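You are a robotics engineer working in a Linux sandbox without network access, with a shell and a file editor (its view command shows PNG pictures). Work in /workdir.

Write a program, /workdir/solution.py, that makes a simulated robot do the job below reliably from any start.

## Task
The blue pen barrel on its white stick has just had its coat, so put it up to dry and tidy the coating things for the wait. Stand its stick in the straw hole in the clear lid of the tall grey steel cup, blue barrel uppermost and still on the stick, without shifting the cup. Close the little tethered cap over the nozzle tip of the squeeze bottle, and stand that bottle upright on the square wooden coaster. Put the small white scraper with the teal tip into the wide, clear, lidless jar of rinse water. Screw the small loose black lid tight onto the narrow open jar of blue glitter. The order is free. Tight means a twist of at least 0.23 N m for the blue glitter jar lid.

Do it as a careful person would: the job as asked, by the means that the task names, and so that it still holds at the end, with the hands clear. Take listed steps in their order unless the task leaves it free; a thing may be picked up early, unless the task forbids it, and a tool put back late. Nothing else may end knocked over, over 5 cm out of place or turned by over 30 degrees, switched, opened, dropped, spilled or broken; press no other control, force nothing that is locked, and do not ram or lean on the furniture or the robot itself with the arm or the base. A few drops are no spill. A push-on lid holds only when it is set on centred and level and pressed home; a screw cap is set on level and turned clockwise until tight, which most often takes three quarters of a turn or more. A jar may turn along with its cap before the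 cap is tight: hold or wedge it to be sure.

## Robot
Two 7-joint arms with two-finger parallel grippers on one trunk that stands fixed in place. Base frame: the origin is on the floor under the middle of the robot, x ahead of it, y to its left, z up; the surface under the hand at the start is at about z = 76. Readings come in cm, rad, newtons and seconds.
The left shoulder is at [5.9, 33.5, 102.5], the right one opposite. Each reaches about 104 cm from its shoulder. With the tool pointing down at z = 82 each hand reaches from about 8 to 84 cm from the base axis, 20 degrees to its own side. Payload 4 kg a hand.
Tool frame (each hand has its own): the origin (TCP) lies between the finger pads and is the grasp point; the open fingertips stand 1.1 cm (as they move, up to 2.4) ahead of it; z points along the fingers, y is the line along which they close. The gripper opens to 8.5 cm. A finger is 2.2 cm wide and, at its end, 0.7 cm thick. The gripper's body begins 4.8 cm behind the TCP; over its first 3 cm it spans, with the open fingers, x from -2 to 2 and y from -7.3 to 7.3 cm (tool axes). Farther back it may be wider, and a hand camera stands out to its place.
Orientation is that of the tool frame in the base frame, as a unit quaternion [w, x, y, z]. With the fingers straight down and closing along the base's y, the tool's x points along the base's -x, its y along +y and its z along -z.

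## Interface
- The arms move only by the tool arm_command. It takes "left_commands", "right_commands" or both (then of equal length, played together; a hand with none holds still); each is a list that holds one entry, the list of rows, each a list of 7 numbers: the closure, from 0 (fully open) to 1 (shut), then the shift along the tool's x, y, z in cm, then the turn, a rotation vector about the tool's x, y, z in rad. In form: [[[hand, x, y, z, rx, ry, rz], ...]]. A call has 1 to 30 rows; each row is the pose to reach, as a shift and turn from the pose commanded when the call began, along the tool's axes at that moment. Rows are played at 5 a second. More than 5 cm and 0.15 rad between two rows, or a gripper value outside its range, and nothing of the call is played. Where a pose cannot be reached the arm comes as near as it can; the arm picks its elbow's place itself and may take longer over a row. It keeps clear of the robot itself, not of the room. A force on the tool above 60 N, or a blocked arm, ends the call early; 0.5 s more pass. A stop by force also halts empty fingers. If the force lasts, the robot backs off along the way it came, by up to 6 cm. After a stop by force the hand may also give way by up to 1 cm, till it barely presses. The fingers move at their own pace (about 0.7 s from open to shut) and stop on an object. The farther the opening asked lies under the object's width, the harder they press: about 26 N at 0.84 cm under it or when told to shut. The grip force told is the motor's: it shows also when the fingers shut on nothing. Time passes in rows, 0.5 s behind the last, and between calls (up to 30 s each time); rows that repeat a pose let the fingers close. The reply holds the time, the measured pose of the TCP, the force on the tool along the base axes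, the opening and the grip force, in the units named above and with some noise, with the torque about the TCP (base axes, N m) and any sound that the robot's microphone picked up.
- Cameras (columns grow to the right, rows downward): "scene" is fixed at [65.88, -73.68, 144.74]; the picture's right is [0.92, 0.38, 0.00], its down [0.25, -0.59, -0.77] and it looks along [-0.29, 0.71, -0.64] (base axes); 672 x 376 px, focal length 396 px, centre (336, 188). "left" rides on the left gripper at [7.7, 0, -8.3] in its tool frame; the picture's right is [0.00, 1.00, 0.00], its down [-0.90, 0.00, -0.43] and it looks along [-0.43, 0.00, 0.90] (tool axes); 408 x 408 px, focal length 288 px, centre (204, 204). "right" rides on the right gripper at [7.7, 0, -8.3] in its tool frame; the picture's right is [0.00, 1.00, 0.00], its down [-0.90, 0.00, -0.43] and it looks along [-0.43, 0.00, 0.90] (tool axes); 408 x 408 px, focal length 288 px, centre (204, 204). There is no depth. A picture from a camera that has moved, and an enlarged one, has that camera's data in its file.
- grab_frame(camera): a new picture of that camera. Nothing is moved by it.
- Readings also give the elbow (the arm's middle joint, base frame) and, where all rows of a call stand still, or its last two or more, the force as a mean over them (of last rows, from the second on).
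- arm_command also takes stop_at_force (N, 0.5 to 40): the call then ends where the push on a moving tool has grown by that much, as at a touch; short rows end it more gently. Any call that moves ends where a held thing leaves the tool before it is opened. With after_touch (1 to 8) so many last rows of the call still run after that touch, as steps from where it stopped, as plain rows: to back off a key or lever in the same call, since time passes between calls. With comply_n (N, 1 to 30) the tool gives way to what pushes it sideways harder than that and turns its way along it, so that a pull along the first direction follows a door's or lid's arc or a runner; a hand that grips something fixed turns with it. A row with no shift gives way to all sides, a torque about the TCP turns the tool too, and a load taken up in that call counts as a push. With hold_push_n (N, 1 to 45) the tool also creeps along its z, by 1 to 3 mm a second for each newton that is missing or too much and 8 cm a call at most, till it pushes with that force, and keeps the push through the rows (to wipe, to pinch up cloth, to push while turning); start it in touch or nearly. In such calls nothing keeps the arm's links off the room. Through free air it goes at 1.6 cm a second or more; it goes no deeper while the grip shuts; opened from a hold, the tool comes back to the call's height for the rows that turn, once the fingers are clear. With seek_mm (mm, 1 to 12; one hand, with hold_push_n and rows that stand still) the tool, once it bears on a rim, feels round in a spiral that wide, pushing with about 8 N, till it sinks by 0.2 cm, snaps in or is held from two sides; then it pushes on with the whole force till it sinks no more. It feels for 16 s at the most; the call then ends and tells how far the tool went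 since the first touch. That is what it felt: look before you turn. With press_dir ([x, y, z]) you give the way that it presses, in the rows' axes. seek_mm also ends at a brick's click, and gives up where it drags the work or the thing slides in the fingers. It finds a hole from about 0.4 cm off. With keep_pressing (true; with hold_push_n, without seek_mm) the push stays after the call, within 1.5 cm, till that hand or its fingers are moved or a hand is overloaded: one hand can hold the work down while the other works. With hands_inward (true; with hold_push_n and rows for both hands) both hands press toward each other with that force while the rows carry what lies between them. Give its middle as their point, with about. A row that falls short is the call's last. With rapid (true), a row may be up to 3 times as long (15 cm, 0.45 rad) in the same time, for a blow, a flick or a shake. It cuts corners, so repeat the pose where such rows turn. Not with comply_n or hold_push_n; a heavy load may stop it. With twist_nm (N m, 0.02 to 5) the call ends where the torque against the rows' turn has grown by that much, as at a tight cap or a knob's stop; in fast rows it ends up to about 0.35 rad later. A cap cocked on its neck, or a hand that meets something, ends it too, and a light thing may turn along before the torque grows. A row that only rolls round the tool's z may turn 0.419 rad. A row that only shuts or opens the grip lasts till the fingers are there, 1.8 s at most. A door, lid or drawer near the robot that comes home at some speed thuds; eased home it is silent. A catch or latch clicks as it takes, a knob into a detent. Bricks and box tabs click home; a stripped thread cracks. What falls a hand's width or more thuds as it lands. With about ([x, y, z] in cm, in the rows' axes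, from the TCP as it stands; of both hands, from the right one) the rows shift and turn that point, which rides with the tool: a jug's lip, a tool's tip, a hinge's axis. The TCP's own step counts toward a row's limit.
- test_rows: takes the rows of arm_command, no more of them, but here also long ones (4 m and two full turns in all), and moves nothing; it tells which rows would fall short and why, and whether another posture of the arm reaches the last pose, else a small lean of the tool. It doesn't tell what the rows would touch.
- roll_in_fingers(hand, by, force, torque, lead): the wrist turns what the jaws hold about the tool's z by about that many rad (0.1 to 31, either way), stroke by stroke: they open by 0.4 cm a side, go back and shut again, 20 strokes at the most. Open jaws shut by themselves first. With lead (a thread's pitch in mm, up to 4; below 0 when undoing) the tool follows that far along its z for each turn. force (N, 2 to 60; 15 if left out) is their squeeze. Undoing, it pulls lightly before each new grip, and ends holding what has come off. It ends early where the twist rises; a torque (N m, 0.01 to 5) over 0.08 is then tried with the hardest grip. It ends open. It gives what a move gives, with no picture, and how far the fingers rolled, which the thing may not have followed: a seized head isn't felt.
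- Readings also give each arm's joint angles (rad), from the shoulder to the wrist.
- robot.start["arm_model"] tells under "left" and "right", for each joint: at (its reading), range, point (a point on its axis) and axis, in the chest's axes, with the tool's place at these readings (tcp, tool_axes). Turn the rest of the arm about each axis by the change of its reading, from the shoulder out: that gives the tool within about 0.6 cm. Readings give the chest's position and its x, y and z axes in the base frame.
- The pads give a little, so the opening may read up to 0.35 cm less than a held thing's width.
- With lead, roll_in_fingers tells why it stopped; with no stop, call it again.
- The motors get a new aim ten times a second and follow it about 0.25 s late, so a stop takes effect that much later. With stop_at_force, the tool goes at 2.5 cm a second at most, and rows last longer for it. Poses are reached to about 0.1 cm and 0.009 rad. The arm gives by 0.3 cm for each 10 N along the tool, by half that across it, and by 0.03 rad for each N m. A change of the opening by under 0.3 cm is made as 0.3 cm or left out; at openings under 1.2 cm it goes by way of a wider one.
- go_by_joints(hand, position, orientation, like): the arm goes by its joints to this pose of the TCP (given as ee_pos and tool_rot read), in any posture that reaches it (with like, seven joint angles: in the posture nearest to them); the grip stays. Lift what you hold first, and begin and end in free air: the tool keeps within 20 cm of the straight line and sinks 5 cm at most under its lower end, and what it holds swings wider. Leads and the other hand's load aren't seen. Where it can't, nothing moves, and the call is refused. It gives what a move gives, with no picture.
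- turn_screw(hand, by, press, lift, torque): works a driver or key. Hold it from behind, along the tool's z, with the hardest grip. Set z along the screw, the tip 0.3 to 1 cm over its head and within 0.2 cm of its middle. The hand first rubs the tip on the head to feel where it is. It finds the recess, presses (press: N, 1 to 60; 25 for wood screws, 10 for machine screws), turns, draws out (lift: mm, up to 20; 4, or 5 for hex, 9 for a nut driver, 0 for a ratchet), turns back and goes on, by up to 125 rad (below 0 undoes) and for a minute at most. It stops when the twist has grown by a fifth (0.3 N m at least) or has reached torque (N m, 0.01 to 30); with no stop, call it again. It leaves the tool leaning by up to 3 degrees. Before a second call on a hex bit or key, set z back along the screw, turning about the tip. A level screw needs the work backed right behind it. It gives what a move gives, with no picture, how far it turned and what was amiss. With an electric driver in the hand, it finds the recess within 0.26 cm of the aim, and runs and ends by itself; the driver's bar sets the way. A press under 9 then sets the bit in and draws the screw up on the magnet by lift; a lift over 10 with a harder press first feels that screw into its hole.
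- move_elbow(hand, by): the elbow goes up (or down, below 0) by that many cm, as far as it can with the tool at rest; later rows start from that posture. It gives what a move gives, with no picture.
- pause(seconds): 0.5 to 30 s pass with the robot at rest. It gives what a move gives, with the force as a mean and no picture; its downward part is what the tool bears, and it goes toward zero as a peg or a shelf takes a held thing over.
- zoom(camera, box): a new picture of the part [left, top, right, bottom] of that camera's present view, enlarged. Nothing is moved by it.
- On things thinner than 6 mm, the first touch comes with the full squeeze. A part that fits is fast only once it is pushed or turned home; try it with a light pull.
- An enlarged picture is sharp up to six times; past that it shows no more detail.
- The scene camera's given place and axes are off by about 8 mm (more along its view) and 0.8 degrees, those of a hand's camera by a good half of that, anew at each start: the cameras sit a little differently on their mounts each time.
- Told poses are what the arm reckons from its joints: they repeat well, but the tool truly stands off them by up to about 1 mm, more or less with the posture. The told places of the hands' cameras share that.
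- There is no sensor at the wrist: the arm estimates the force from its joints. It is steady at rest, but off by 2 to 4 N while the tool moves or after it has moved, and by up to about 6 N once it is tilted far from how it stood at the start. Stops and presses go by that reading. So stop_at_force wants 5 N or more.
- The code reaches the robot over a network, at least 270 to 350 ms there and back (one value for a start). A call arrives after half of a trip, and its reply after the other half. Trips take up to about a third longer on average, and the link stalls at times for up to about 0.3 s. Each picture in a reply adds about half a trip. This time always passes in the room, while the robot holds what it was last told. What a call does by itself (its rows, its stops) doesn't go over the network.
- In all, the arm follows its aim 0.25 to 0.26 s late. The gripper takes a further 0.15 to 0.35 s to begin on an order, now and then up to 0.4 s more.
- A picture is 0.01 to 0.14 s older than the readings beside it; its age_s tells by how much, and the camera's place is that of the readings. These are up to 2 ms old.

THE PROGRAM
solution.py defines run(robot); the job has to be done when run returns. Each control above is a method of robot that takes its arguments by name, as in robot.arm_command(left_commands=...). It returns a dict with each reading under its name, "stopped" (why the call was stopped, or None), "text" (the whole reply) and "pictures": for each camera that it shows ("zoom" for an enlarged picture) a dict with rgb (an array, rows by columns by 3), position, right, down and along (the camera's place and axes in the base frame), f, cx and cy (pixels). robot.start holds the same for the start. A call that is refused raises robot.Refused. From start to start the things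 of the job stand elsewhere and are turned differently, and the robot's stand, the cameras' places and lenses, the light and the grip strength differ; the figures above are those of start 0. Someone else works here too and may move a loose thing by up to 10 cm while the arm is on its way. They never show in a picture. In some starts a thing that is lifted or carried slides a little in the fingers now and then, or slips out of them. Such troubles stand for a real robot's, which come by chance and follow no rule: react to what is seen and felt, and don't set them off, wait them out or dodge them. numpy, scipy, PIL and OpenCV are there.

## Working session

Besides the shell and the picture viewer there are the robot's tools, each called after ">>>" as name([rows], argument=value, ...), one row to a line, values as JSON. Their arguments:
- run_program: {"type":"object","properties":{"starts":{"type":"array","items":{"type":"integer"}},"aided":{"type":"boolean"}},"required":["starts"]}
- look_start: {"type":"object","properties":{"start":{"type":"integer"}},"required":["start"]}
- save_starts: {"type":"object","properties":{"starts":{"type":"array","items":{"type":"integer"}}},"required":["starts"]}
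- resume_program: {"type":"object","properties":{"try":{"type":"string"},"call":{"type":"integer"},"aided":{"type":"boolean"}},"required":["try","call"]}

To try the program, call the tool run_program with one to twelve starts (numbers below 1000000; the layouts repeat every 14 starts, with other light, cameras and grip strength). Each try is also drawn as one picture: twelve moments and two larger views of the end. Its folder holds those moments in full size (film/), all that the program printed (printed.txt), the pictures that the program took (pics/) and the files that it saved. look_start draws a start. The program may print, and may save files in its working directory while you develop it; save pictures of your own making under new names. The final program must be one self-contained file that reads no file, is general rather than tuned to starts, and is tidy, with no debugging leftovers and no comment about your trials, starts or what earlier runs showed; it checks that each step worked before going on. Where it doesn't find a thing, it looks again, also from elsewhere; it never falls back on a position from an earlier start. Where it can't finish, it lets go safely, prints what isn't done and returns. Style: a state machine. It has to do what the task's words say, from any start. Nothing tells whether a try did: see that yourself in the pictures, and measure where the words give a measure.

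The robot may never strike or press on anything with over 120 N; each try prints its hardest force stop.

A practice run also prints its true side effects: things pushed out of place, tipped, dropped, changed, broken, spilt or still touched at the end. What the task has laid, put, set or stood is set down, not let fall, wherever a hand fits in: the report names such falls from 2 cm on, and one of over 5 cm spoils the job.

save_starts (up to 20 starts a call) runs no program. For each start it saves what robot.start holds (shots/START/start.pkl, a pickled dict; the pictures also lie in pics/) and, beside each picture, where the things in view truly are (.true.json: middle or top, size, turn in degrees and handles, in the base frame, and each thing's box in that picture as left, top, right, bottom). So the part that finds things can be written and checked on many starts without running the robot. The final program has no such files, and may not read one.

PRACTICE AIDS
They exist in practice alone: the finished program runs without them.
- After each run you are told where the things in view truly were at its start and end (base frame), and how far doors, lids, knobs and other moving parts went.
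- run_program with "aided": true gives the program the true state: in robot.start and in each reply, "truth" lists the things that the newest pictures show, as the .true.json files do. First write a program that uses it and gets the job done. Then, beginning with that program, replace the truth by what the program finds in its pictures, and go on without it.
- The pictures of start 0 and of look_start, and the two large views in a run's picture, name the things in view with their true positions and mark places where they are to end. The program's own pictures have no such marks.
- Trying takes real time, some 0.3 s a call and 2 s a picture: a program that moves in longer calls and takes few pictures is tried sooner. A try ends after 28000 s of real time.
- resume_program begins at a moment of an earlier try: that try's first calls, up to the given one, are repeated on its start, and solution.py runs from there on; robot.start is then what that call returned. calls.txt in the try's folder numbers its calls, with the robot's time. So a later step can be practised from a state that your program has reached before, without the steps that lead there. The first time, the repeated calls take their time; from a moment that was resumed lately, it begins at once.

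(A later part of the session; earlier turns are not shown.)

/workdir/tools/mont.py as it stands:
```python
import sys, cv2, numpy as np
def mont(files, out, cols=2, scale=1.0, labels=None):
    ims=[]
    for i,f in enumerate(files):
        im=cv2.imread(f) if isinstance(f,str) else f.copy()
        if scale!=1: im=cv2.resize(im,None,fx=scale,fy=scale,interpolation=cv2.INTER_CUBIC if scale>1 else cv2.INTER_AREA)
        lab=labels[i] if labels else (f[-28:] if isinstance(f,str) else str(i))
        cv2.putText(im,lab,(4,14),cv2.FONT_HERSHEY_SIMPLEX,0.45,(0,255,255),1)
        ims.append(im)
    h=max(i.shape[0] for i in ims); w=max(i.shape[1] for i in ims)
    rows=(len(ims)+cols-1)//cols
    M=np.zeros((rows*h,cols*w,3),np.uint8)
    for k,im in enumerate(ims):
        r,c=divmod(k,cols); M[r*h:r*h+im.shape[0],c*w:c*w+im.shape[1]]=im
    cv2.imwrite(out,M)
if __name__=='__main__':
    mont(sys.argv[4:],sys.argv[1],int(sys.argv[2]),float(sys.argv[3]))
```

```bash
cd /workdir && ls runs/002_start0 runs/002_start0/* | head -70; cat runs/002_start0/calls.txt; grep -v "^{'name': 'crumpled" runs/002_start0/printed.txt | cut -c1-700 | head -40
```

```text
runs/002_start0/calls.txt
runs/002_start0/film.png
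runs/002_start0/printed.txt
runs/002_start0/solution.py

runs/002_start0:
calls.txt
film
film.png
pics
printed.txt
solution.py

runs/002_start0/film:
00_0s.png
01_0s.png
02_5s.png
03_5s.png
04_5s.png
05_5s.png
06_11s.png
07_11s.png
08_11s.png
09_11s.png
10_12s.png
11_12s.png

runs/002_start0/pics:
000_left.json
000_left.png
000_right.json
000_right.png
000_scene.json
000_scene.png
001_zoom.json
001_zoom.png
002_zoom.json
002_zoom.png
003_zoom.json
003_zoom.png
004_zoom.json
004_zoom.png
005_zoom.json
005_zoom.png
006_zoom.json
006_zoom.png
007_zoom.json
007_zoom.png
008_zoom.json
008_zoom.png
009_zoom.json
009_zoom.png
010_zoom.json
010_zoom.png
011_zoom.json
011_zoom.png
013_left.json
013_left.png
1 0.2 s zoom
2 0.7 s zoom
3 1.3 s zoom
4 1.8 s zoom
5 2.4 s zoom
6 2.8 s zoom
7 3.3 s zoom
8 3.9 s zoom
9 4.3 s zoom
10 4.9 s zoom
11 5.4 s zoom
12 5.8 s grab_frame
13 6.3 s test_rows
14 10.1 s arm_command
15 11.5 s pause
['stopped', 'text', 'clock', 'left_ee_pos', 'left_tool_rot', 'left_wrist_force', 'left_ft_torque', 'left_gripper_width', 'left_finger_force', 'left_joint angles', 'left_elbow', 'right_ee_pos', 'right_tool_rot', 'right_wrist_force', 'right_ft_torque', 'right_gripper_width', 'right_finger_force', 'right_joint angles', 'right_elbow', 'chest position', 'chest axes', 'truth', 'pictures', 'arm_model']
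['Refused', '__class__', '__delattr__', '__dict__', '__dir__', '__doc__', '__eq__', '__firstlineno__', '__format__', '__ge__', '__getattr__', '__getattribute__', '__getstate__', '__gt__', '__hash__', '__init__', '__init_subclass__', '__le__', '__lt__', '__module__', '__ne__', '__new__', '__reduce__', '__reduce_ex__', '__repr__', '__setattr__', '__sizeof__', '__static_attributes__', '__str__', '__subclasshook__', '__weakref__', '_answer', '_n', 'start']
{'name': 'bottle tip cap', 'centre': [60.4, -3.1, 94.4], 'handles': [[60.5, -2.9, 94.9]], 'moves': 'turns', 'axis': [-0.86, 0.51, 0.0], 'pivot': [59.4, -4.7, 93.3], 'now': 72.0, 'shut_open': [0.0, 100.0]}
{'name': 'squeeze bottle', 'centre': [59.0, -5.4, 84.2], 'size': [6.1, 6.1, 16.2], 'yaw': -107.0, 'tilt': 0, 'foot_top_z': [76.1, 92.3]}
{'name': 'wooden coaster', 'centre': [70.9, 13.1, 76.5], 'size': [10.0, 10.0, 0.8], 'yaw': 70.0, 'tilt': 0, 'foot_top_z': [76.1, 76.9]}
{'name': 'silicone scraper', 'centre': [24.2, -12.6, 76.5], 'size': [10.8, 3.9, 1.0], 'yaw': 53.0, 'tilt': 0, 'foot_top_z': [76.0, 77.0]}
{'name': 'rinse water jar', 'centre': [29.5, 31.0, 80.5], 'size': [7.2, 7.2, 9.0], 'yaw': -160.0, 'tilt': 0, 'foot_top_z': [76.0, 85.0]}
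{'name': 'blue glitter jar', 'centre': [37.7, 14.6, 79.7], 'size': [4.0, 4.0, 7.5], 'yaw': 123.0, 'tilt': 0, 'foot_top_z': [76.0, 83.5]}
{'name': 'pen stick', 'centre': [55.0, -28.2, 76.7], 'size': [0.7, 0.7, 19.0], 'yaw': 127.0, 'tilt': 90, 'foot_top_z': [76.4, 77.1]}
{'name': 'drying cup straw hole', 'top': [43.0, -10.0, 83.9], 'size': [1.2, 1.2], 'yaw': -90.0}
{'name': 'clear cup lid', 'centre': [43.0, -9.6, 93.2], 'size': [10.5, 9.6, 1.8], 'yaw': -90.0, 'tilt': 0, 'foot_top_z': [92.3, 94.0]}
6.27 times; it has an f, cx and cy of its own {'position': array([ 65.88, -73.68, 144.74]), 'right': array([0.9239, 0.3827, 0.    ]), 'down': array([ 0.2456, -0.5928, -0.767 ]), 'along': array([-0.2935,  0.7086, -0.6417]), 'f': 2483.2, 'cx': -265.6, 'cy': 275.7, 'age_s': 0.063, 'rgb': (376, 672, 3)} ['stopped', 'text', '6.27 times; it has an f, cx and cy of its own', 'truth', 'pictures']
5.87 times; it has an f, cx and cy of its own {'position': array([ 65.88, -73.68, 144.74]), 'right': array([0.9239, 0.3827, 0.    ]), 'down': array([ 0.2456, -0.5928, -0.767 ]), 'along': array([-0.2935,  0.7086, -0.6417]), 'f': 2328.0, 'cx': 253.8, 'cy': 270.2, 'age_s': 0.059, 'rgb': (376, 672, 3)} ['stopped', 'text', '5.87 times; it has an f, cx and cy of its own', 'truth', 'pictures']
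6.27 times; it has an f, cx and cy of its own {'position': array([ 65.88, -73.68, 144.74]), 'right': array([0.9239, 0.3827, 0.    ]), 'down': array([ 0.2456, -0.5928, -0.767 ]), 'along': array([-0.2935,  0.7086, -0.6417]), 'f': 2483.2, 'cx': 166.8, 'cy': 401.1, 'age_s': 0.045, 'rgb': (376, 672, 3)} ['stopped', 'text', '6.27 times; it has an f, cx and cy of its own', 'truth', 'pictures']
6.27 times; it has an f, cx and cy of its own {'position': array([ 65.88, -73.68, 144.74]), 'right': array([0.9239, 0.3827, 0.    ]), 'down': array([ 0.2456, -0.5928, -0.767 ]), 'along': array([-0.2935,  0.7086, -0.6417]), 'f': 2483.2, 'cx': 718.3, 'cy': 43.9, 'age_s': 0.041, 'rgb': (376, 672, 3)} ['stopped', 'text', '6.27 times; it has an f, cx and cy of its own', 'truth', 'pictures']
2.69 times; it has an f, cx and cy of its own {'position': array([ 65.88, -73.68, 144.74]), 'right': array([0.9239, 0.3827, 0.    ]), 'down': array([ 0.2456, -0.5928, -0.767 ]), 'along': array([-0.2935,  0.7086, -0.6417]), 'f': 1064.2, 'cx': 153.4, 'cy': -80.6, 'age_s': 0.067, 'rgb': (376, 672, 3)} ['stopped', 'text', '2.69 times; it has an f, cx and cy of its own', 'truth', 'pictures']
6.00 times; it has an f, cx and cy of its own {'position': array([ 27.66, -12.94, 123.77]), 'right': array([ 9.e-04,  1.e+00, -0.e+00]), 'down': array([ 9.023e-01, -8.000e-04,  4.312e-01]), 'along': array([ 4.312e-01, -4.000e-04, -9.023e-01]), 'f': 1726.7, 'cx': -144.0, 'cy': -438.0, 'age_s': 0.034, 'rgb': (408, 408, 3)} ['stopped', 'text', '6.00 times; it has an f, cx and cy of its own', 'truth', 'pictures']
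4.08 times; it has an f, cx and cy of its own {'position': array([ 27.66, -12.94, 123.77]), 'right': array([ 9.e-04,  1.e+00, -0.e+00]), 'down': array([ 9.023e-01, -9.000e-04,  4.312e-01]), 'along': array([ 4.312e-01, -4.000e-04, -9.023e-01]), 'f': 1174.1, 'cx': 106.1, 'cy': 187.7, 'age_s': 0.033, 'rgb': (408, 408, 3)} ['stopped', 'text', '4.08 times; it has an f, cx and cy of its own', 'truth', 'pictures']
5.10 times; it has an f, cx and cy of its own {'position': array([ 27.66, -12.94, 123.76]), 'right': array([ 9.e-04,  1.e+00, -0.e+00]), 'down': array([ 9.023e-01, -9.000e-04,  4.312e-01]), 'along': array([ 4.312e-01, -4.000e-04, -9.023e-01]), 'f': 1467.7, 'cx': 193.8, 'cy': 1040.4, 'age_s': 0.049, 'rgb': (408, 408, 3)} ['stopped', 'text', '5.10 times; it has an f, cx and cy of its own', 'truth', 'pictures']
6.00 times; it has an f, cx and cy of its own {'position': array([ 35.09,  16.78, 119.84]), 'right': array([ 0.0013,  1.    , -0.0034]), 'down': array([9.021e-01, 4.000e-04, 4.314e-01]), 'along': array([ 0.4314, -0.0037, -0.9021]), 'f': 1726.7, 'cx': 306.0, 'cy': 894.0, 'age_s': 0.028, 'rgb': (408, 408, 3)} ['stopped', 'text', '6.00 times; it has an f, cx and cy of its own', 'truth', 'pictures']
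6.00 times; it has an f, cx and cy of its own {'position': array([ 35.09,  16.78, 119.85]), 'right': array([ 0.0013,  1.    , -0.0034]), 'down': array([9.021e-01, 4.000e-04, 4.314e-01]), 'along': array([ 0.4314, -0.0037, -0.9021]), 'f': 1726.7, 'cx': 72.0, 'cy': 630.0, 'age_s': 0.048, 'rgb': (408, 408, 3)} ['stopped', 'text', '6.00 times; it has an f, cx and cy of its own', 'truth', 'pictures']
6.00 times; it has an f, cx and cy of its own {'position': array([ 27.66, -12.94, 123.76]), 'right': array([ 9.e-04,  1.e+00, -0.e+00]), 'down': array([ 9.023e-01, -9.000e-04,  4.312e-01]), 'along': array([ 4.312e-01, -4.000e-04, -9.023e-01]), 'f': 1726.7, 'cx': -816.0, 'cy': 594.0, 'age_s': 0.037, 'rgb': (408, 408, 3)} ['stopped', 'text', '6.00 times; it has an f, cx and cy of its own', 'truth', 'pictures']
taken ['stopped', 'text', 'taken', 'truth', 'pictures']
{'stopped': None, 'text': 'right hand would fall short: row 2 (row 2: joint 6 at its end (1 is at the shoulder); short by 50.3 cm and 0.0 rad; no clear posture reaches the last pose from here)', 'right hand would fall short': 'row 2 (row 2: joint 6 at its end (1 is at the shoulder); short by 50.3 cm and 0.0 rad; no clear posture reaches the last pose from here)', 'truth': [{'name': 'bottle tip cap', 'centre': [60.4, -3.1, 94.4], 'handles': [[60.5, -2.9, 94.9]], 'moves': 'turns', 'axis': [-0.86, 0.51, 0.0], 'pivot': [59.4, -4.7, 93.3], 'now': 72.0, 'shut_open': [0.0, 100.0]}, {'name': 'squeeze bottle', 'centre': [59.0, -5.4, 84.2], 'size': [6.1, 6.1, 16.2], 'yaw': -107.0, 'tilt': 0, 'foot_top
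clock: 10.1
left_ee_pos: [42.85, 16.67, 111.52]
left_tool_rot: [0.0, 0.0, 1.0, -0.002]
left_wrist_force: [0.2, 0.1, 0.0]
left_ft_torque: [-0.02, 0.03, -0.01]
left_gripper_width: 8.52
left_finger_force: 0.0
left_joint angles: [-0.22, 0.323, -0.904, 1.374, 0.25, 1.56, 2.482]
left_elbow: [18.4, 36.6, 142.5]
right_ee_pos: [35.32, -12.94, 114.43]
right_tool_rot: [0.0, 0.0, 1.0, 0.0]
right_wrist_force: [1.0, -0.2, 1.1]
right_ft_torque: [0.03, 0.18, 0.05]
right_gripper_width: 0.0
right_finger_force: 20.5
right_joint angles: [0.363, 0.108, -0.267, 1.433, 0.03, 1.604, 2.513]
```

```bash
cd /workdir && python3 tools/mont.py view/a.png 3 1 runs/002_start0/pics/00{1,2,3,4,5}_zoom.png; python3 tools/mont.py view/b.png 3 1 runs/002_start0/pics/0{06,07,08,09,10,11}_zoom.png
```

```text
(no output)
```

View /workdir/view/a.png

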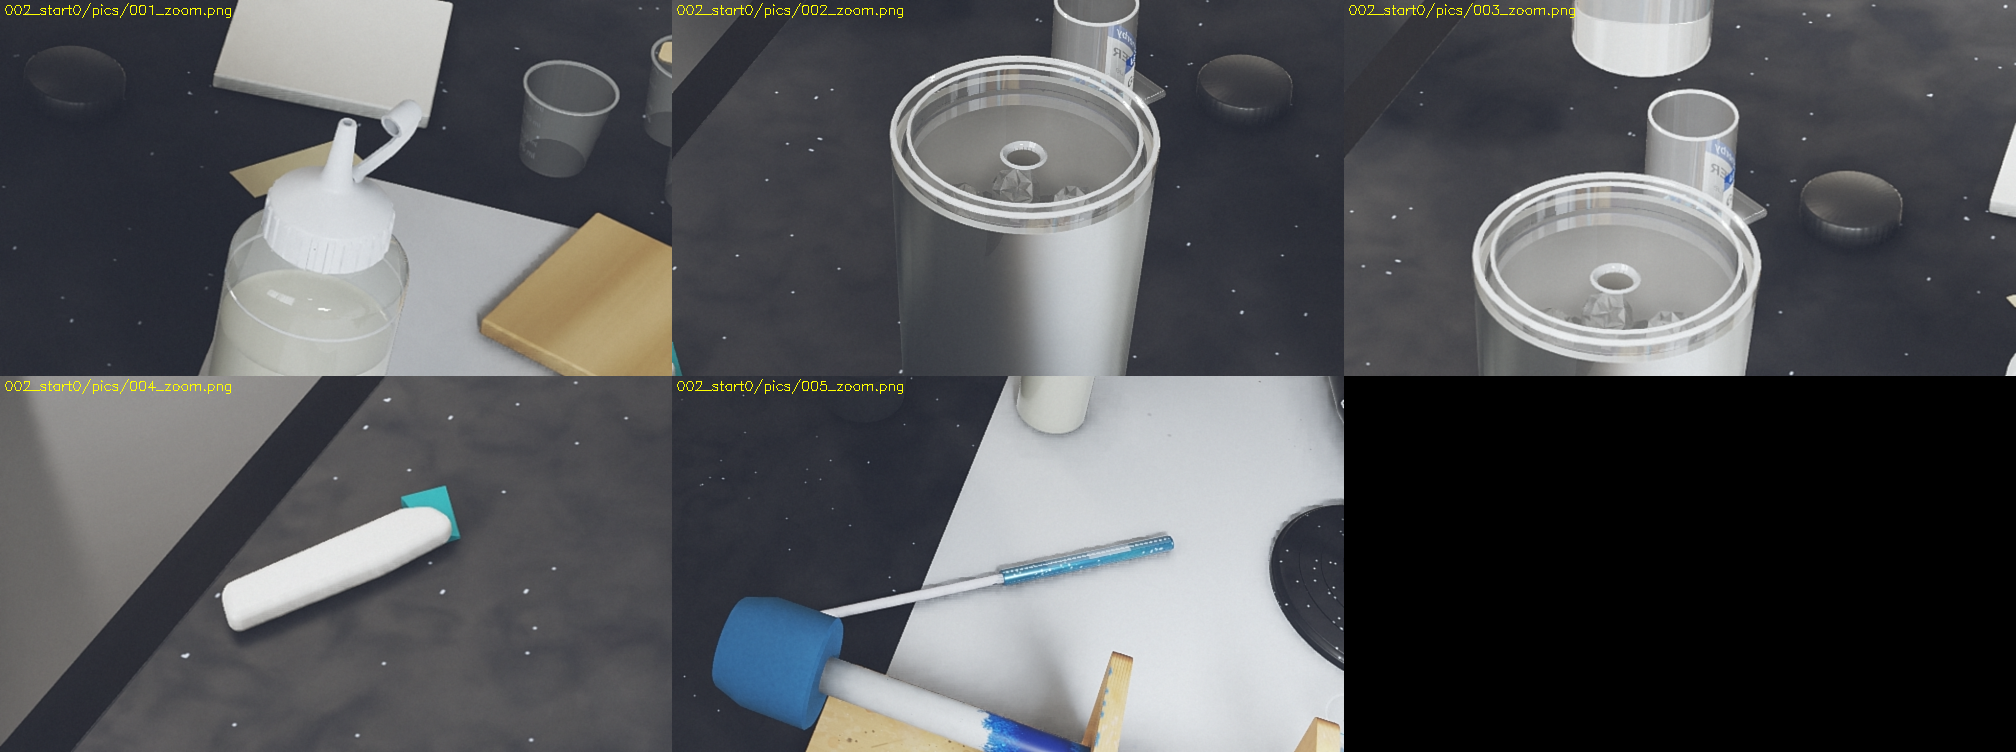

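View /workdir/view/b.png

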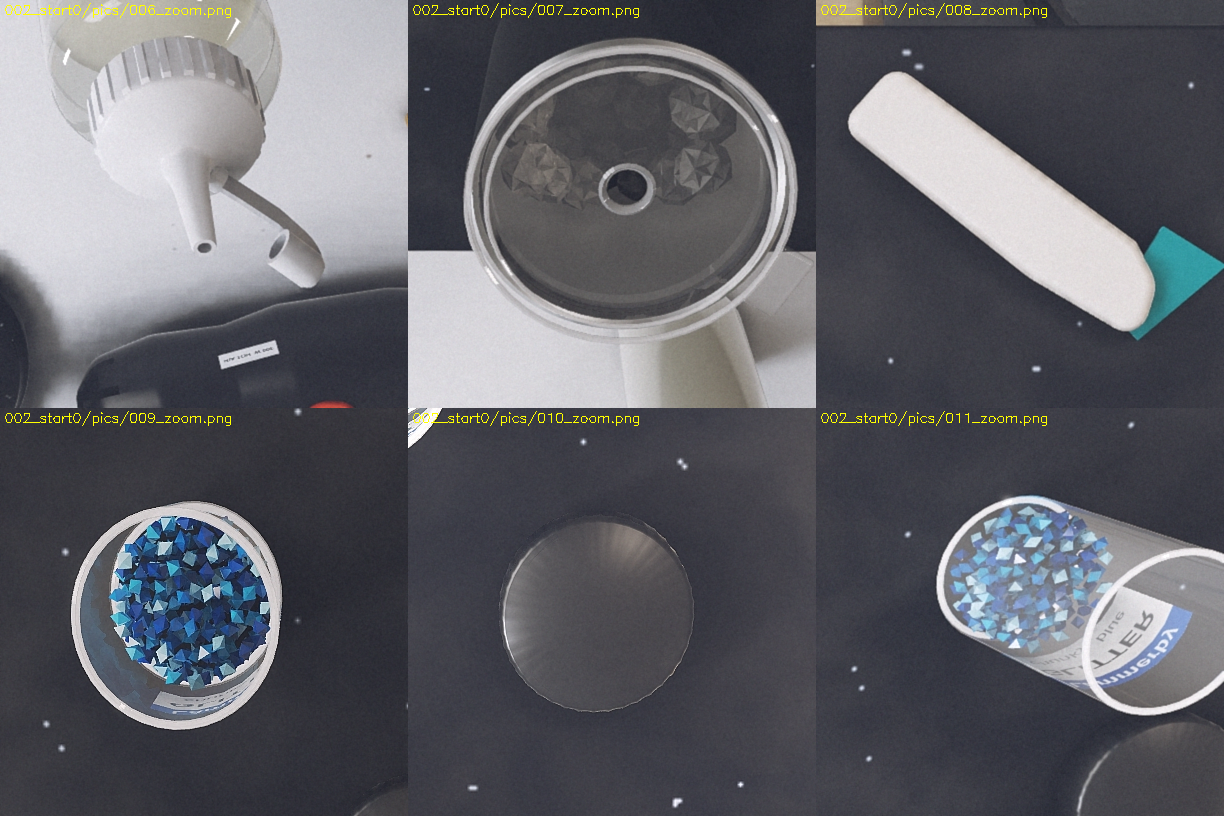

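View /workdir/runs/002_start0/film.png

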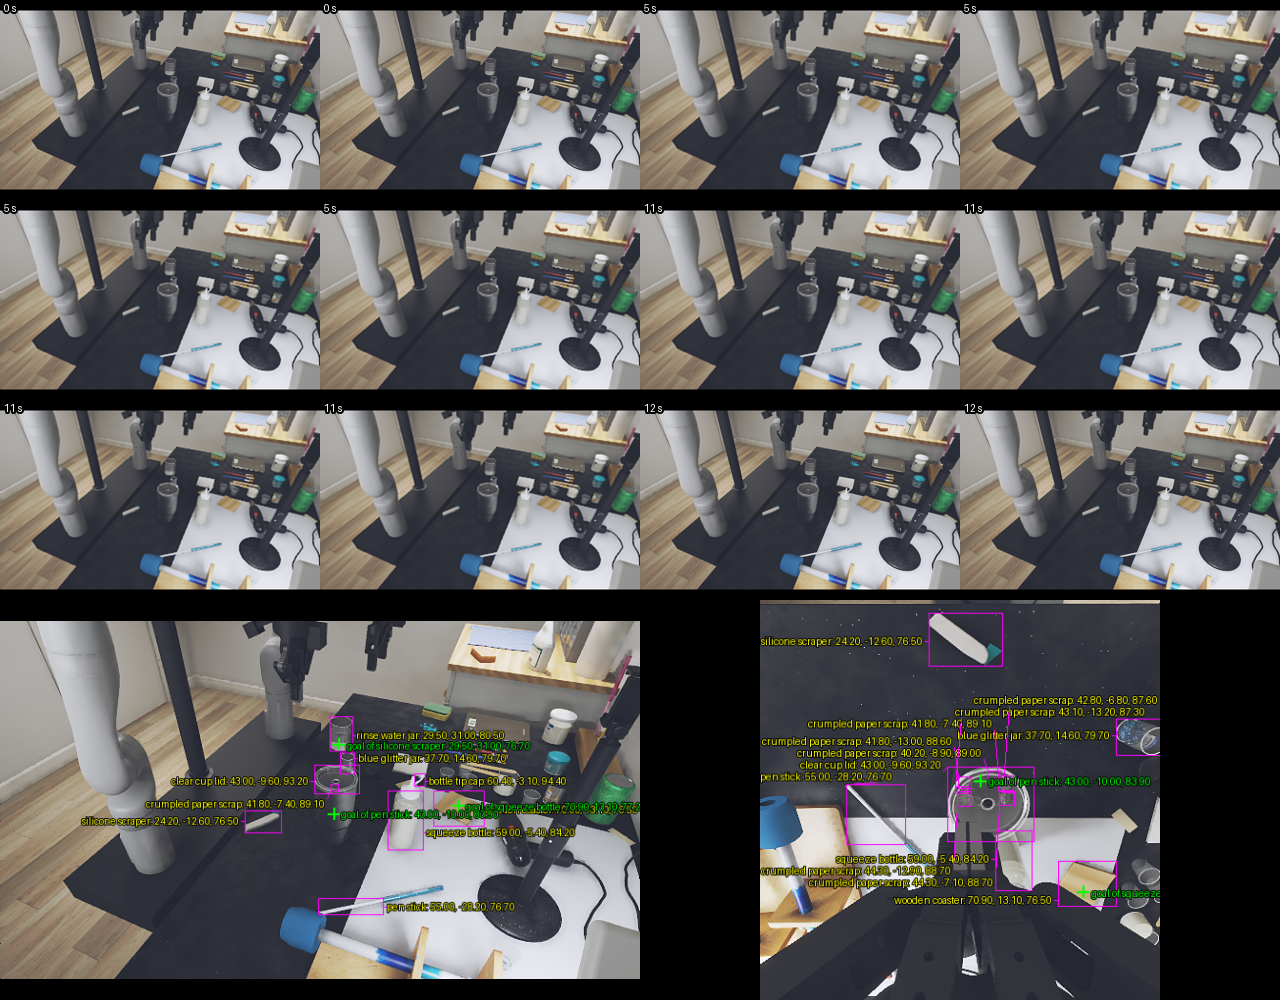

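```bash
cd /workdir && python3 - <<'EOF'
import json,glob,cv2
print(cv2.imread('runs/002_start0/film/00_0s.png').shape)
seen={}
for s in range(14):
    t=json.load(open(f'shots/{s}/pics/000_scene.true.json'))['things']
    for o in t: seen.setdefault(o['name'],[]).append(s)
print({k:sorted(set(v)) for k,v in seen.items()})
import pickle
for s in range(14):
    d=pickle.load(open(f'shots/{s}/start.pkl','rb'))
    print(s,d['left_joint angles'],d['right_joint angles'],d['left_tool_rot'],d['right_tool_rot'])
EOF
```

```text
(400, 640, 3)
{'bottle tip cap': [0, 1, 2, 3, 4, 5, 6, 7, 8, 9, 10, 11, 12, 13], 'squeeze bottle': [0, 1, 2, 3, 4, 5, 6, 7, 8, 9, 10, 11, 12, 13], 'wooden coaster': [0, 1, 2, 3, 4, 5, 6, 7, 8, 9, 10, 11, 12, 13], 'silicone scraper': [0, 1, 2, 3, 4, 5, 6, 7, 8, 9, 10, 11, 12, 13], 'rinse water jar': [0, 1, 2, 3, 4, 5, 6, 7, 8, 9, 10, 11, 12, 13], 'blue glitter jar': [0, 1, 2, 3, 4, 5, 6, 7, 8, 9, 10, 11, 12, 13], 'pen stick': [0, 1, 2, 3, 4, 5, 6, 7, 8, 9, 10, 11, 12, 13], 'drying cup straw hole': [0, 2, 3, 4, 5, 7, 8, 9, 10, 12], 'clear cup lid': [0, 1, 2, 3, 4, 5, 6, 7, 8, 9, 10, 11, 12, 13], 'crumpled paper scrap': [0, 1, 2, 3, 4, 5, 6, 7, 8, 9, 10, 11, 12, 13], 'tumbler': [1], 'left turner arm': [1], 'right turner arm': [1], 'blue glitter jar lid': [1], 'tile coaster': [1], 'nozzle cap': [1]}
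0 [-0.22, 0.323, -0.904, 1.374, 0.25, 1.56, 2.482] [0.365, 0.11, -0.267, 1.401, 0.03, 1.635, 2.513] [0.0, 0.0, 1.0, -0.002] [0.0, 0.0, 1.0, 0.0]
1 [2.22, -0.492, 1.312, 1.466, 0.487, 1.782, 2.314] [-0.349, 0.093, 0.337, 1.693, -0.031, 1.363, -2.45] [0.002, 0.001, 1.0, -0.001] [-0.001, 0.0, 1.0, 0.0]
2 [-0.372, 0.166, -0.791, 1.55, 0.119, 1.475, 2.717] [0.089, 0.319, -0.564, 1.264, 0.169, 1.607, 2.517] [0.0, 0.0, 1.0, 0.0] [-0.001, 0.0, 1.0, -0.001]
3 [-0.206, 0.248, -0.782, 1.332, 0.175, 1.63, 2.592] [-0.478, 0.243, -1.059, 1.302, 0.213, 1.714, 2.604] [0.001, 0.0, 1.0, 0.0] [0.0, 0.001, 1.0, 0.0]
4 [2.053, -0.349, 1.415, 1.595, 0.344, 1.597, 2.506] [0.635, 0.18, -0.037, 1.335, 0.007, 1.627, 2.471] [0.001, 0.0, 1.0, -0.001] [0.0, 0.0, 1.0, 0.0]
5 [-0.033, 0.309, -0.689, 1.304, 0.194, 1.595, 2.515] [0.065, 0.316, -0.581, 1.323, 0.171, 1.553, 2.517] [0.0, 0.0, 1.0, 0.0] [-0.001, -0.001, 1.0, -0.001]
6 [0.173, 0.017, -0.017, 1.403, 0.0, 1.716, 2.953] [0.625, 0.129, 0.009, 1.295, 0.0, 1.717, 2.525] [0.002, 0.001, 1.0, -0.001] [0.0, 0.0, 1.0, 0.0]
7 [-0.351, 0.307, -1.0, 1.449, 0.258, 1.525, 2.499] [0.555, 0.066, -0.007, 1.356, 0.0, 1.719, 2.578] [0.0, -0.002, 1.0, 0.0] [0.0, 0.001, 1.0, 0.0]
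8 [-0.229, 0.202, -0.723, 1.377, 0.134, 1.611, 2.663] [-0.483, 0.34, -1.166, 1.503, 0.312, 1.504, 2.461] [0.0, 0.0, 1.0, 0.0] [0.0, 0.0, 1.0, 0.001]
9 [0.288, 0.129, -0.377, 1.401, 0.047, 1.621, 2.484] [0.552, 0.065, -0.007, 1.33, 0.0, 1.749, 2.583] [0.0, 0.001, 1.0, 0.0] [-0.001, 0.0, 1.0, 0.0]
10 [0.602, 0.148, -0.038, 1.278, 0.005, 1.714, 2.503] [0.538, 0.101, -0.066, 1.377, 0.007, 1.663, 2.539] [0.0, 0.001, 1.0, 0.0] [0.0, 0.0, 1.0, 0.0]
11 [0.014, 0.124, -0.339, 1.438, 0.044, 1.587, 2.793] [0.579, 0.099, -0.017, 1.379, 0.002, 1.663, 2.545] [0.001, 0.0, 1.0, 0.001] [-0.001, 0.0, 1.0, 0.0]
12 [0.525, 0.023, 0.003, 1.37, 0.0, 1.751, 2.62] [0.557, 0.11, -0.044, 1.265, 0.005, 1.766, 2.541] [0.0, 0.0, 1.0, 0.0] [0.0, 0.0, 1.0, 0.0]
13 [0.08, 0.281, -0.503, 1.363, 0.134, 1.532, 2.569] [-0.007, 0.293, -0.62, 1.393, 0.169, 1.508, 2.539] [0.0, 0.0, 1.0, 0.0] [0.0, 0.0, 1.0, 0.0]
```

```bash
cd /workdir && mkdir -p dev && cat > dev/lib0.py <<'EOF'
import numpy as np, cv2, pickle, time
from scipy.spatial.transform import Rotation as Rot
UP=np.array([0,0,1.0])
def unit(v): v=np.asarray(v,float); return v/np.linalg.norm(v)
def heading(a): return np.array([np.cos(a),np.sin(a),0.0])
def tool_frame(az, pitch, flip=False):
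    """fingers point toward az, pitch below horizontal; camera on top (far side when vertical)"""
    h=heading(az); z=h*np.cos(pitch)-UP*np.sin(pitch); x=h*np.sin(pitch)+UP*np.cos(pitch)
    if flip: x=-x
    return np.column_stack([x,np.cross(z,x),z])
class Chain:
    def __init__(s,m,origin):
        s.at=np.array(m['at']); s.lo,s.hi=np.array(m['range']).T
        s.pt=np.array(m['point'])+origin; s.ax=np.array([unit(a) for a in m['axis']])
        s.tcp=np.array(m['tcp'])+origin; s.R=Rot.from_matrix(np.array(m['tool_axes']).T).as_matrix()
        s.K=np.array([np.cross(np.eye(3),a) for a in s.ax]); s.K2=s.K@s.K
    def fk(s,q):
        q=np.atleast_2d(q); n=len(q); d=q-s.at
        R=np.broadcast_to(np.eye(3),(n,3,3)); P=np.empty((n,7,3)); A=np.empty((n,7,3)); p=np.broadcast_to(s.pt[0],(n,3))
        for j in range(7):
            P[:,j]=p; A[:,j]=R@s.ax[j]
            R=R@(np.eye(3)+np.sin(d[:,j,None,None])*s.K[j]+(1-np.cos(d[:,j,None,None]))*s.K2[j])
            p=p+R@((s.pt[j+1] if j<6 else s.tcp)-s.pt[j])
        return p,R@s.R,P,A
    def ik(s,p,R,q,it=60,margin=0.05):
        q=np.array(np.atleast_2d(q),float)
        for i in range(it+1):
            tp,tR,P,A=s.fk(q)
            e=np.concatenate([(p-tp)/30,Rot.from_matrix(R@tR.transpose(0,2,1)).as_rotvec()],1)
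            if i==it or np.abs(e).max()<1e-4: break
            J=np.concatenate([np.cross(A,tp[:,None]-P)/30,A],2)
            dq=(J@np.linalg.solve(J.transpose(0,2,1)@J+1e-3*np.eye(6),e[...,None]))[...,0]
            dq*=np.minimum(1,0.4/(np.abs(dq).max(1,keepdims=True)+1e-9))
            q=np.clip(q+dq,s.lo+margin,s.hi-margin)
        return q,np.linalg.norm(e,axis=1)<3e-3
class Arm:
    def __init__(s,bot,side):
        s.bot=bot; s.side=side; s.grip=0.0
        s.chain=Chain(bot.model[side],np.array(bot.last['chest position']))
    def get(s,k): return np.array(s.bot.last[f'{s.side}_{k}'],float)
    @property
    def p(s): return s.get('ee_pos')
    @property
    def R(s): return Rot.from_quat(s.get('tool_rot'),scalar_first=True).as_matrix()
    @property
    def q(s): return s.get('joint angles')
    def rows(s,rows,**kw):
        for i in range(0,len(rows),30):
            assert len(rows)<=30
        r=s.bot.call('arm_command',**{f'{s.side}_commands':[[[float(x) for x in r] for r in rows]]},**kw)
        s.show(r); return r
    def show(s,r):
        extra=[l for l in r['text'].split('\n') if not l.startswith(('left_','right_','chest','clock','left joints','right joints'))]
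        print(f"[{s.bot.n} t={r['clock']}] {s.side} p={s.p} F={s.get('wrist_force')} T={s.get('ft_torque')} w={s.get('gripper_width')} gf={s.get('finger_force')} q={s.q.round(2)}",extra)
    def move(s,p=None,R=None,step=4.0,turn=0.14,hold=0,**kw):
        while True:
            p0,R0=s.p,s.R
            dp=R0.T@((p0 if p is None else np.array(p,float))-p0); dr=Rot.from_matrix(R0.T@(R0 if R is None else R)).as_rotvec()
            n=int(max(1,np.ceil(np.linalg.norm(dp)/step),np.ceil(np.linalg.norm(dr)/turn)))
            rows=[[s.grip,*(dp*k/n),*(dr*k/n)] for k in list(range(1,n+1))+[n]*hold]
            r=s.rows(rows[:30],**kw)
            if n<=30 or r['stopped']: return r
    def shift(s,d,**kw): return s.move(s.p+d,**kw)
    def jaws(s,c,n=1):
        s.grip=float(c); return s.rows([[s.grip,0,0,0,0,0,0]]*n)
    def width(s,w): return s.jaws(np.clip(1-w/8.5,0,1))
    def go(s,p,R):
        rng=np.random.default_rng(0)
        seeds=np.vstack([s.q,np.clip(s.q+rng.normal(size=(60,7))*[.7,.4,.7,.4,1.2,.7,2.5],s.chain.lo,s.chain.hi)])
        q,ok=s.chain.ik(np.array(p,float),R,seeds,margin=0.12)
        q=q[ok]
        if not len(q): print('NO IK',p); return None
        el=s.chain.fk(q)[2][:,3,2]
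        q=q[np.argmin(np.abs(q-s.q)@[1,1,1,1,.7,.7,.3]-el*0.1)]
        try: r=s.bot.call('go_by_joints',hand=s.side,position=[float(x) for x in p],orientation=[float(x) for x in Rot.from_matrix(R).as_quat(scalar_first=True)],like=[float(x) for x in q])
        except s.bot.robot.Refused as e:
            print('REFUSED',e); return None
        print('like',q.round(2)); s.show(r); return r
    def look(s): return s.bot.keep(s.bot.call('grab_frame',camera=s.side),s.side,s.side)
    def zoom(s,P,half):
        R=s.R; c=dict(position=s.p+R@[7.7,0,-8.33],right=R@[0,1,0],down=R@[-.9023,0,-.4312],along=R@[-.4312,0,.9023],f=287.8,cx=204,cy=204)
        return s.bot.zoom(s.side,c,P,half,408,408)
def proj(c,P):
    d=np.asarray(P,float)-c['position']; z=d@c['along']
    return np.stack([c['cx']+c['f']*(d@c['right'])/z,c['cy']+c['f']*(d@c['down'])/z],-1)
def ray(c,uv):
    uv=np.asarray(uv,float)
    return c['along']+(uv[...,:1]-c['cx'])/c['f']*c['right']+(uv[...,1:]-c['cy'])/c['f']*c['down']
def onplane(c,uv,z):
    d=ray(c,uv); return c['position']+d*((z-c['position'][2])/d[...,2:])
class Bot:
    def __init__(s,robot):
        s.robot=robot; s.last=robot.start; s.n=0; s.pics=[]; s.truth={}
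        s.model=robot.start['arm_model']
        s.note(robot.start); s.scene=robot.start['pictures'].get('scene')
        s.L=Arm(s,'left'); s.R=Arm(s,'right')
    def note(s,r):
        for t in r.get('truth',[]): s.truth[t['name']]=t
    def call(s,name,**kw):
        s.n+=1
        r=getattr(s.robot,name)(**kw); s.note(r)
        if 'clock' in r: s.last=r
        return r
    def keep(s,r,key,cam):
        p=dict(r['pictures'][key]); p['cam']=cam; p['n']=s.n; s.pics.append(p); return p
    def zoom(s,cam,c,P,half,W,H):
        u,v=proj(c,P); h=min(H/2,max(H/12,half*c['f']/((np.array(P)-c['position'])@c['along'])))
        u=np.clip(u,h,W-h); v=np.clip(v,h,H-h)
        return s.keep(s.call('zoom',camera=cam,box=[int(u-h),int(v-h),int(u+h),int(v+h)]),'zoom',cam)
    def szoom(s,P,half):
        if s.scene is None: s.scene=s.keep(s.call('grab_frame',camera='scene'),'scene','scene')
        return s.zoom('scene',s.scene,P,half,672,376)
def view_pose(target,az,pitch,dist,flip=False,off=0.15):
    """tool pose whose camera sees target, `off` rad above the picture's centre"""
    R=tool_frame(az,pitch,flip)
    a=0.4458-off
    d=R@np.array([-np.sin(a),0,np.cos(a)])
    return np.array(target)-d*dist-R@np.array([7.7,0,-8.33]),R
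D=np.pi/180
np.set_printoptions(precision=2,suppress=True,linewidth=200)
EOF
cat > dev/e1.py <<'EOF'
def run(robot):
    b=Bot(robot); L,R=b.L,b.R
    t0=time.time()
    # left hand seen from the side by the right camera
    L.go([42,20,108],tool_frame(0,90*D,True))
    R.go(*view_pose([40,20,118],90*D,-15*D,45))
    R.zoom([40,20,118],16)
    L.go([42,20,108],tool_frame(-90*D,90*D,True))
    for c in (0,0.25,0.5,0.75,1):
        L.jaws(c); R.zoom([42,20,114],10)
    L.jaws(0)
    # views of the room
    L.go([42,25,112],tool_frame(-10*D,10*D)); L.look()
    R.go([42,-25,112],tool_frame(10*D,10*D)); R.look()
    # survey
    for arm,sg in ((L,1),(R,-1)):
        for tgt,az,pitch,flip in [((35,12*sg,76),0,90,True),((35,35*sg,76),90*sg,80,False),((35,15*sg,76),-60*sg,60,False),((40,15*sg,76),0,70,False),((65,10*sg,76),-20*sg,50,False)]:
            if arm.go(*view_pose(tgt,az*D,pitch*D,42,flip)): arm.look()
        arm.go([35,40*sg,112],tool_frame(0,80*D))
    print(time.time()-t0)
    for t in b.truth.values(): print(t)
EOF
cat dev/lib0.py dev/e1.py > solution.py
```

```text
(no output)
```

>>> run_program(starts=[0], aided=true)

```text
start 0: the program ran to its end; ended at 127 s after 39 calls; force stops 0; side effects: none; picture: runs/003_start0/film.png
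truly, at the start (base frame, cm): bottle tip cap middle [60.4, -3.1, 94.4], turned to 72.0 degrees (shut 0.0, open 100.0); squeeze bottle middle [59.0, -5.4, 84.2], turned -107.0 degrees; wooden coaster middle [70.9, 13.1, 76.5], turned 70.0 degrees; silicone scraper middle [24.2, -12.6, 76.5], turned 53.0 degrees; rinse water jar middle [29.5, 31.0, 80.5], turned -160.0 degrees; blue glitter jar middle [37.7, 14.6, 79.7], turned 123.0 degrees; pen stick middle [55.0, -28.2, 76.7], turned 127.0 degrees; drying cup straw hole top [43.0, -10.0, 83.9], turned -90.0 degrees; clear cup lid middle [43.0, -9.6, 93.2], turned -90.0 degrees; crumpled paper scrap middle [40.2, -8.9, 89.0], turned -51.0 degrees; crumpled paper scrap middle [41.8, -13.0, 88.6], turned -119.0 degrees; crumpled paper scrap middle [41.8, -7.4, 89.1], turned 116.0 degrees; crumpled paper scrap middle [44.3, -12.9, 88.7], turned -26.0 degrees; crumpled paper scrap middle [44.3, -7.1, 88.7], turned -142.0 degrees; crumpled paper scrap middle [43.1, -13.2, 87.3], turned 100.0 degrees; crumpled paper scrap middle [42.8, -6.8, 87.6], turned 100.0 degrees
truly, at the end (base frame, cm): bottle tip cap middle [60.4, -3.1, 94.4], turned to 72.0 degrees (shut 0.0, open 100.0); squeeze bottle middle [59.0, -5.4, 84.2], turned -107.0 degrees; wooden coaster middle [70.9, 13.1, 76.5], turned 70.0 degrees; silicone scraper middle [24.2, -12.6, 76.5], turned 53.0 degrees; rinse water jar middle [29.5, 31.0, 80.5], turned -160.0 degrees; blue glitter jar middle [37.7, 14.6, 79.7], turned 123.0 degrees; pen stick middle [55.0, -28.2, 76.7], turned 127.0 degrees; drying cup straw hole top [43.0, -10.0, 83.9], turned -90.0 degrees; left turner arm middle [55.2, -42.1, 85.8], turned to 0.0 degrees (shut 0.0, open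 360.0); clear cup lid middle [43.0, -9.6, 93.2], turned -90.0 degrees; crumpled paper scrap middle [41.8, -13.0, 88.6], turned -119.0 degrees; crumpled paper scrap middle [44.3, -12.9, 88.7], turned -26.0 degrees; tumbler middle [57.0, -56.9, 85.8], turned -83.0 degrees; crumpled paper scrap middle [43.1, -13.2, 87.3], turned 100.0 degrees; crumpled paper scrap middle [45.2, -12.3, 87.2], turned 175.0 degrees; crumpled paper scrap middle [40.2, -8.9, 89.0], turned -51.0 degrees
truly, parts that move: bottle tip cap turns from 0 (shut) to 100 (open) degrees: 72 at the start, 72 to 72 on the way, 72 at the end; left turner arm turns from 0 (shut) to 360 (open) degrees: 0 at the start, 0 to 0 on the way, 0 at the end
0.2 q=[ 0.12 -0.36  0.31  2.22 -0.43  1.12  1.39] []
like [ 0.2  -0.15 -0.51  1.94  0.17  1.07 -0.78]
[35 t=118.1] right p=[ 33.39 -14.99 107.51] F=[1.4 0.8 1.4] T=[-0.22  0.24 -0.07] w=8.52 gf=0.0 q=[ 0.17 -0.15 -0.53  1.94  0.16  1.07 -0.76] []
like [-0.04  0.02 -0.44  2.14  0.15  0.29 -0.18]
[37 t=122.0] right p=[ 49.06 -15.82 103.37] F=[-0.1  0.8  1.4] T=[-0.22  0.08  0.09] w=8.52 gf=0.0 q=[ 0.08  0.02 -0.33  2.14  0.14  0.29 -0.17] []
like [ 0.02 -0.17  0.25  1.79  0.    1.35  0.23]
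[39 t=126.6] right p=[ 34.99 -40.02 112.04] F=[2.3 1.6 1.4] T=[-0.23  0.27 -0.06] w=8.52 gf=0.0 q=[-0.01 -0.18  0.22  1.79  0.    1.35  0.23] []
100.3631010055542
{'name': 'bottle tip cap', 'centre': [60.4, -3.1, 94.4], 'handles': [[60.5, -2.9, 94.9]], 'moves': 'turns', 'axis': [-0.86, 0.51, 0.0], 'pivot': [59.4, -4.7, 93.3], 'now': 72.0, 'shut_open': [0.0, 100.0]}
{'name': 'squeeze bottle', 'centre': [59.0, -5.4, 84.2], 'size': [6.1, 6.1, 16.2], 'yaw': -107.0, 'tilt': 0, 'foot_top_z': [76.1, 92.3]}
{'name': 'wooden coaster', 'centre': [70.9, 13.1, 76.5], 'size': [10.0, 10.0, 0.8], 'yaw': 70.0, 'tilt': 0, 'foot_top_z': [76.1, 76.9]}
{'name': 'silicone scraper', 'centre': [24.2, -12.6, 76.5], 'size': [10.8, 3.9, 1.0], 'yaw': 53.0, 'tilt': 0, 'foot_top_z': [76.0, 77.0]}
{'name': 'rinse water jar', 'centre': [29.5, 31.0, 80.5], 'size': [7.2, 7.2, 9.0], 'yaw': -160.0, 'tilt': 0, 'foot_top_z': [76.0, 85.0]}
{'name': 'blue glitter jar', 'centre': [37.7, 14.6, 79.7], 'size': [4.0, 4.0, 7.5], 'yaw': 123.0, 'tilt': 0, 'foot_top_z': [76.0, 83.5]}
{'name': 'pen stick', 'centre': [55.0, -28.2, 76.7], 'size': [0.7, 0.7, 19.0], 'yaw': 127.0, 'tilt': 90, 'foot_top_z': [76.4, 77.1]}
{'name': 'drying cup straw hole', 'top': [43.0, -10.0, 83.9], 'size': [1.2, 1.2], 'yaw': -90.0}
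{'name': 'clear cup lid', 'centre': [43.0, -9.6, 93.2], 'size': [10.5, 9.6, 1.8], 'yaw': -90.0, 'tilt': 0, 'foot_top_z': [92.3, 94.0]}
{'name': 'crumpled paper scrap', 'centre': [45.2, -12.3, 87.2], 'size': [1.9, 1.9, 2.0], 'yaw': 175.0, 'tilt': 58, 'foot_top_z': [85.9, 88.6]}
{'name': 'nozzle cap', 'centre': [59.0, -5.4, 93.5], 'size': [4.2, 4.2, 4.7], 'yaw': -107.0, 'tilt': 0, 'foot_top_z': [91.1, 95.9]}
{'name': 'blue glitter jar lid', 'centre': [44.0, 20.0, 76.6], 'size': [4.7, 4.7, 1.2], 'yaw': -90.0, 'tilt': 0, 'foot_top_z': [76.0, 77.2]}
{'name': 'left turner arm', 'centre': [55.2, -42.1, 85.8], 'moves': 'turns', 'axis': [-1.0, -0.03, 0.0], 'pivot': [79.4, -41.3, 85.8], 'now': 0.0, 'shut_open': [0.0, 360.0]}
```

```bash
cd /workdir && grep -v "^{" runs/003_start0/printed.txt | cut -c1-220 | head -30; ls runs/003_start0/pics/*.png | xargs -n1 basename | tr '\n' ' '; python3 tools/mont.py view/a.png 4 1 $(ls runs/003_start0/pics/*.png | sed -n 4,11p);  python3 tools/mont.py view/b.png 5 1 $(ls runs/003_start0/pics/*.png | sed -n 12,21p)
```

```text
like [-0.34  0.28 -0.91  1.54  0.22  1.43  2.57]
[1 t=1.4] left p=[ 41.98  20.05 108.02] F=[-0.6  0.1 -0.2] T=[ 0.11 -0.02  0.02] w=8.52 gf=0.0 q=[-0.35  0.27 -0.9   1.54  0.22  1.43  2.57] []
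REFUSED it found no way there; nothing moved
like [-0.34  0.28 -0.9   1.54  0.22  1.43 -2.14]
[4 t=16.8] left p=[ 42.03  20.02 107.98] F=[-0.2 -0.2  0.5] T=[0.15 0.1  0.  ] w=8.52 gf=0.0 q=[-0.29  0.26 -0.82  1.54  0.19  1.43 -2.1 ] []
[5 t=17.9] left p=[ 42.03  20.01 107.99] F=[-0.3 -0.1  0.5] T=[0.14 0.07 0.01] w=8.52 gf=0.1 q=[-0.29  0.26 -0.82  1.54  0.19  1.43 -2.1 ] []
[7 t=20.3] left p=[ 42.03  20.01 107.99] F=[-0.7  0.   0.5] T=[ 0.16 -0.07 -0.02] w=6.44 gf=0.1 q=[-0.29  0.26 -0.82  1.54  0.19  1.43 -2.11] []
[9 t=22.4] left p=[ 42.03  20.01 107.99] F=[-0.7 -0.4  0.7] T=[ 0.22 -0.05 -0.04] w=4.24 gf=0.0 q=[-0.29  0.26 -0.82  1.54  0.19  1.43 -2.11] []
[11 t=24.4] left p=[ 42.03  20.01 107.99] F=[-0.5 -0.3  0.6] T=[ 0.2  -0.03 -0.04] w=2.12 gf=0.0 q=[-0.29  0.26 -0.82  1.54  0.19  1.43 -2.11] []
[13 t=26.5] left p=[ 42.03  20.01 107.98] F=[-0.8 -0.2  0.7] T=[ 0.19 -0.06 -0.03] w=0.0 gf=19.3 q=[-0.29  0.26 -0.82  1.54  0.19  1.43 -2.11] []
[15 t=29.0] left p=[ 42.03  20.01 107.99] F=[-0.6 -0.3  0.7] T=[ 0.21 -0.03 -0.02] w=8.48 gf=0.0 q=[-0.29  0.26 -0.82  1.54  0.19  1.43 -2.11] []
NO IK [42, 25, 112]
NO IK [42, -25, 112]
like [-0.34  0.13 -1.16  1.7   0.12  1.39  2.3 ]
[18 t=43.8] left p=[ 30.44  12.01 107.89] F=[0.4 0.5 0.6] T=[ 0.    0.07 -0.02] w=8.48 gf=0.0 q=[-0.33  0.12 -1.14  1.7   0.11  1.39  2.31] []
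like [-0.73 -0.02 -0.84  1.78  0.16  1.4  -1.71]
[20 t=56.8] left p=[ 35.02  33.94 108.13] F=[ 1.1 -0.6  0.9] T=[0.13 0.2  0.08] w=8.48 gf=0.1 q=[-0.49 -0.02 -0.62  1.78  0.16  1.41 -1.72] []
like [-0.5  -0.33 -0.08  2.21 -0.58  1.25  1.65]
[22 t=68.0] left p=[ 28.99  25.42 105.87] F=[0.9 0.3 0.4] T=[ 0.2   0.05 -0.06] w=8.48 gf=0.0 q=[-0.42 -0.33 -0.03  2.21 -0.56  1.24  1.63] []
like [-0.46 -0.27 -0.95  1.93 -0.06  1.06 -0.49]
[24 t=75.8] left p=[ 33.37  15.02 107.47] F=[ 0.8 -1.2  1.2] T=[0.28 0.07 0.13] w=8.48 gf=0.1 q=[-0.48 -0.28 -0.96  1.94 -0.08  1.06 -0.46] []
like [-0.51  0.05 -0.93  2.13  0.27  0.29 -0.29]
[26 t=79.5] left p=[ 49.05  15.77 103.3 ] F=[-0.2 -0.5  0.2] T=[0.35 0.01 0.16] w=8.48 gf=0.1 q=[-0.5   0.05 -0.92  2.13  0.27  0.3  -0.29] []
like [-0.62 -0.16 -0.26  1.77 -0.1   1.36  0.37]
[28 t=84.1] left p=[ 34.97  40.01 111.99] F=[ 1.8 -0.2  0.3] T=[ 0.14  0.4  -0.01] w=8.48 gf=0.1 q=[-0.66 -0.17 -0.3   1.78 -0.11  1.36  0.38] []
like [ 0.38  0.04 -0.34  1.71  0.01  1.39  2.42]
[29 t=86.0] right p=[ 30.44 -11.99 107.89] F=[1.1 0.9 0.8] T=[-0.24  0.11  0.18] w=8.52 gf=0.0 q=[ 0.4   0.04 -0.31  1.71  0.01  1.39  2.42] []
like [-0.1  -0.03 -0.23  1.79  0.17  1.41 -1.74]
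[31 t=99.5] right p=[ 34.96 -33.91 108.16] F=[ 0.5  0.  -0.5] T=[-0.1   0.    0.07] w=8.52 gf=0.1 q=[ 0.11 -0.03 -0.04  1.79  0.18  1.41 -1.75] []
like [ 0.11 -0.36  0.31  2.22 -0.43  1.12  1.39]
000_left.png 000_right.png 000_scene.png 003_zoom.png 007_zoom.png 009_zoom.png 012_zoom.png 014_zoom.png 016_zoom.png 019_left.png 020_right.png 023_left.png 026_left.png 029_left.png 032_left.png 034_left.png 038_right.png 041_right.png 044_right.png 047_right.png 049_right.png 
```

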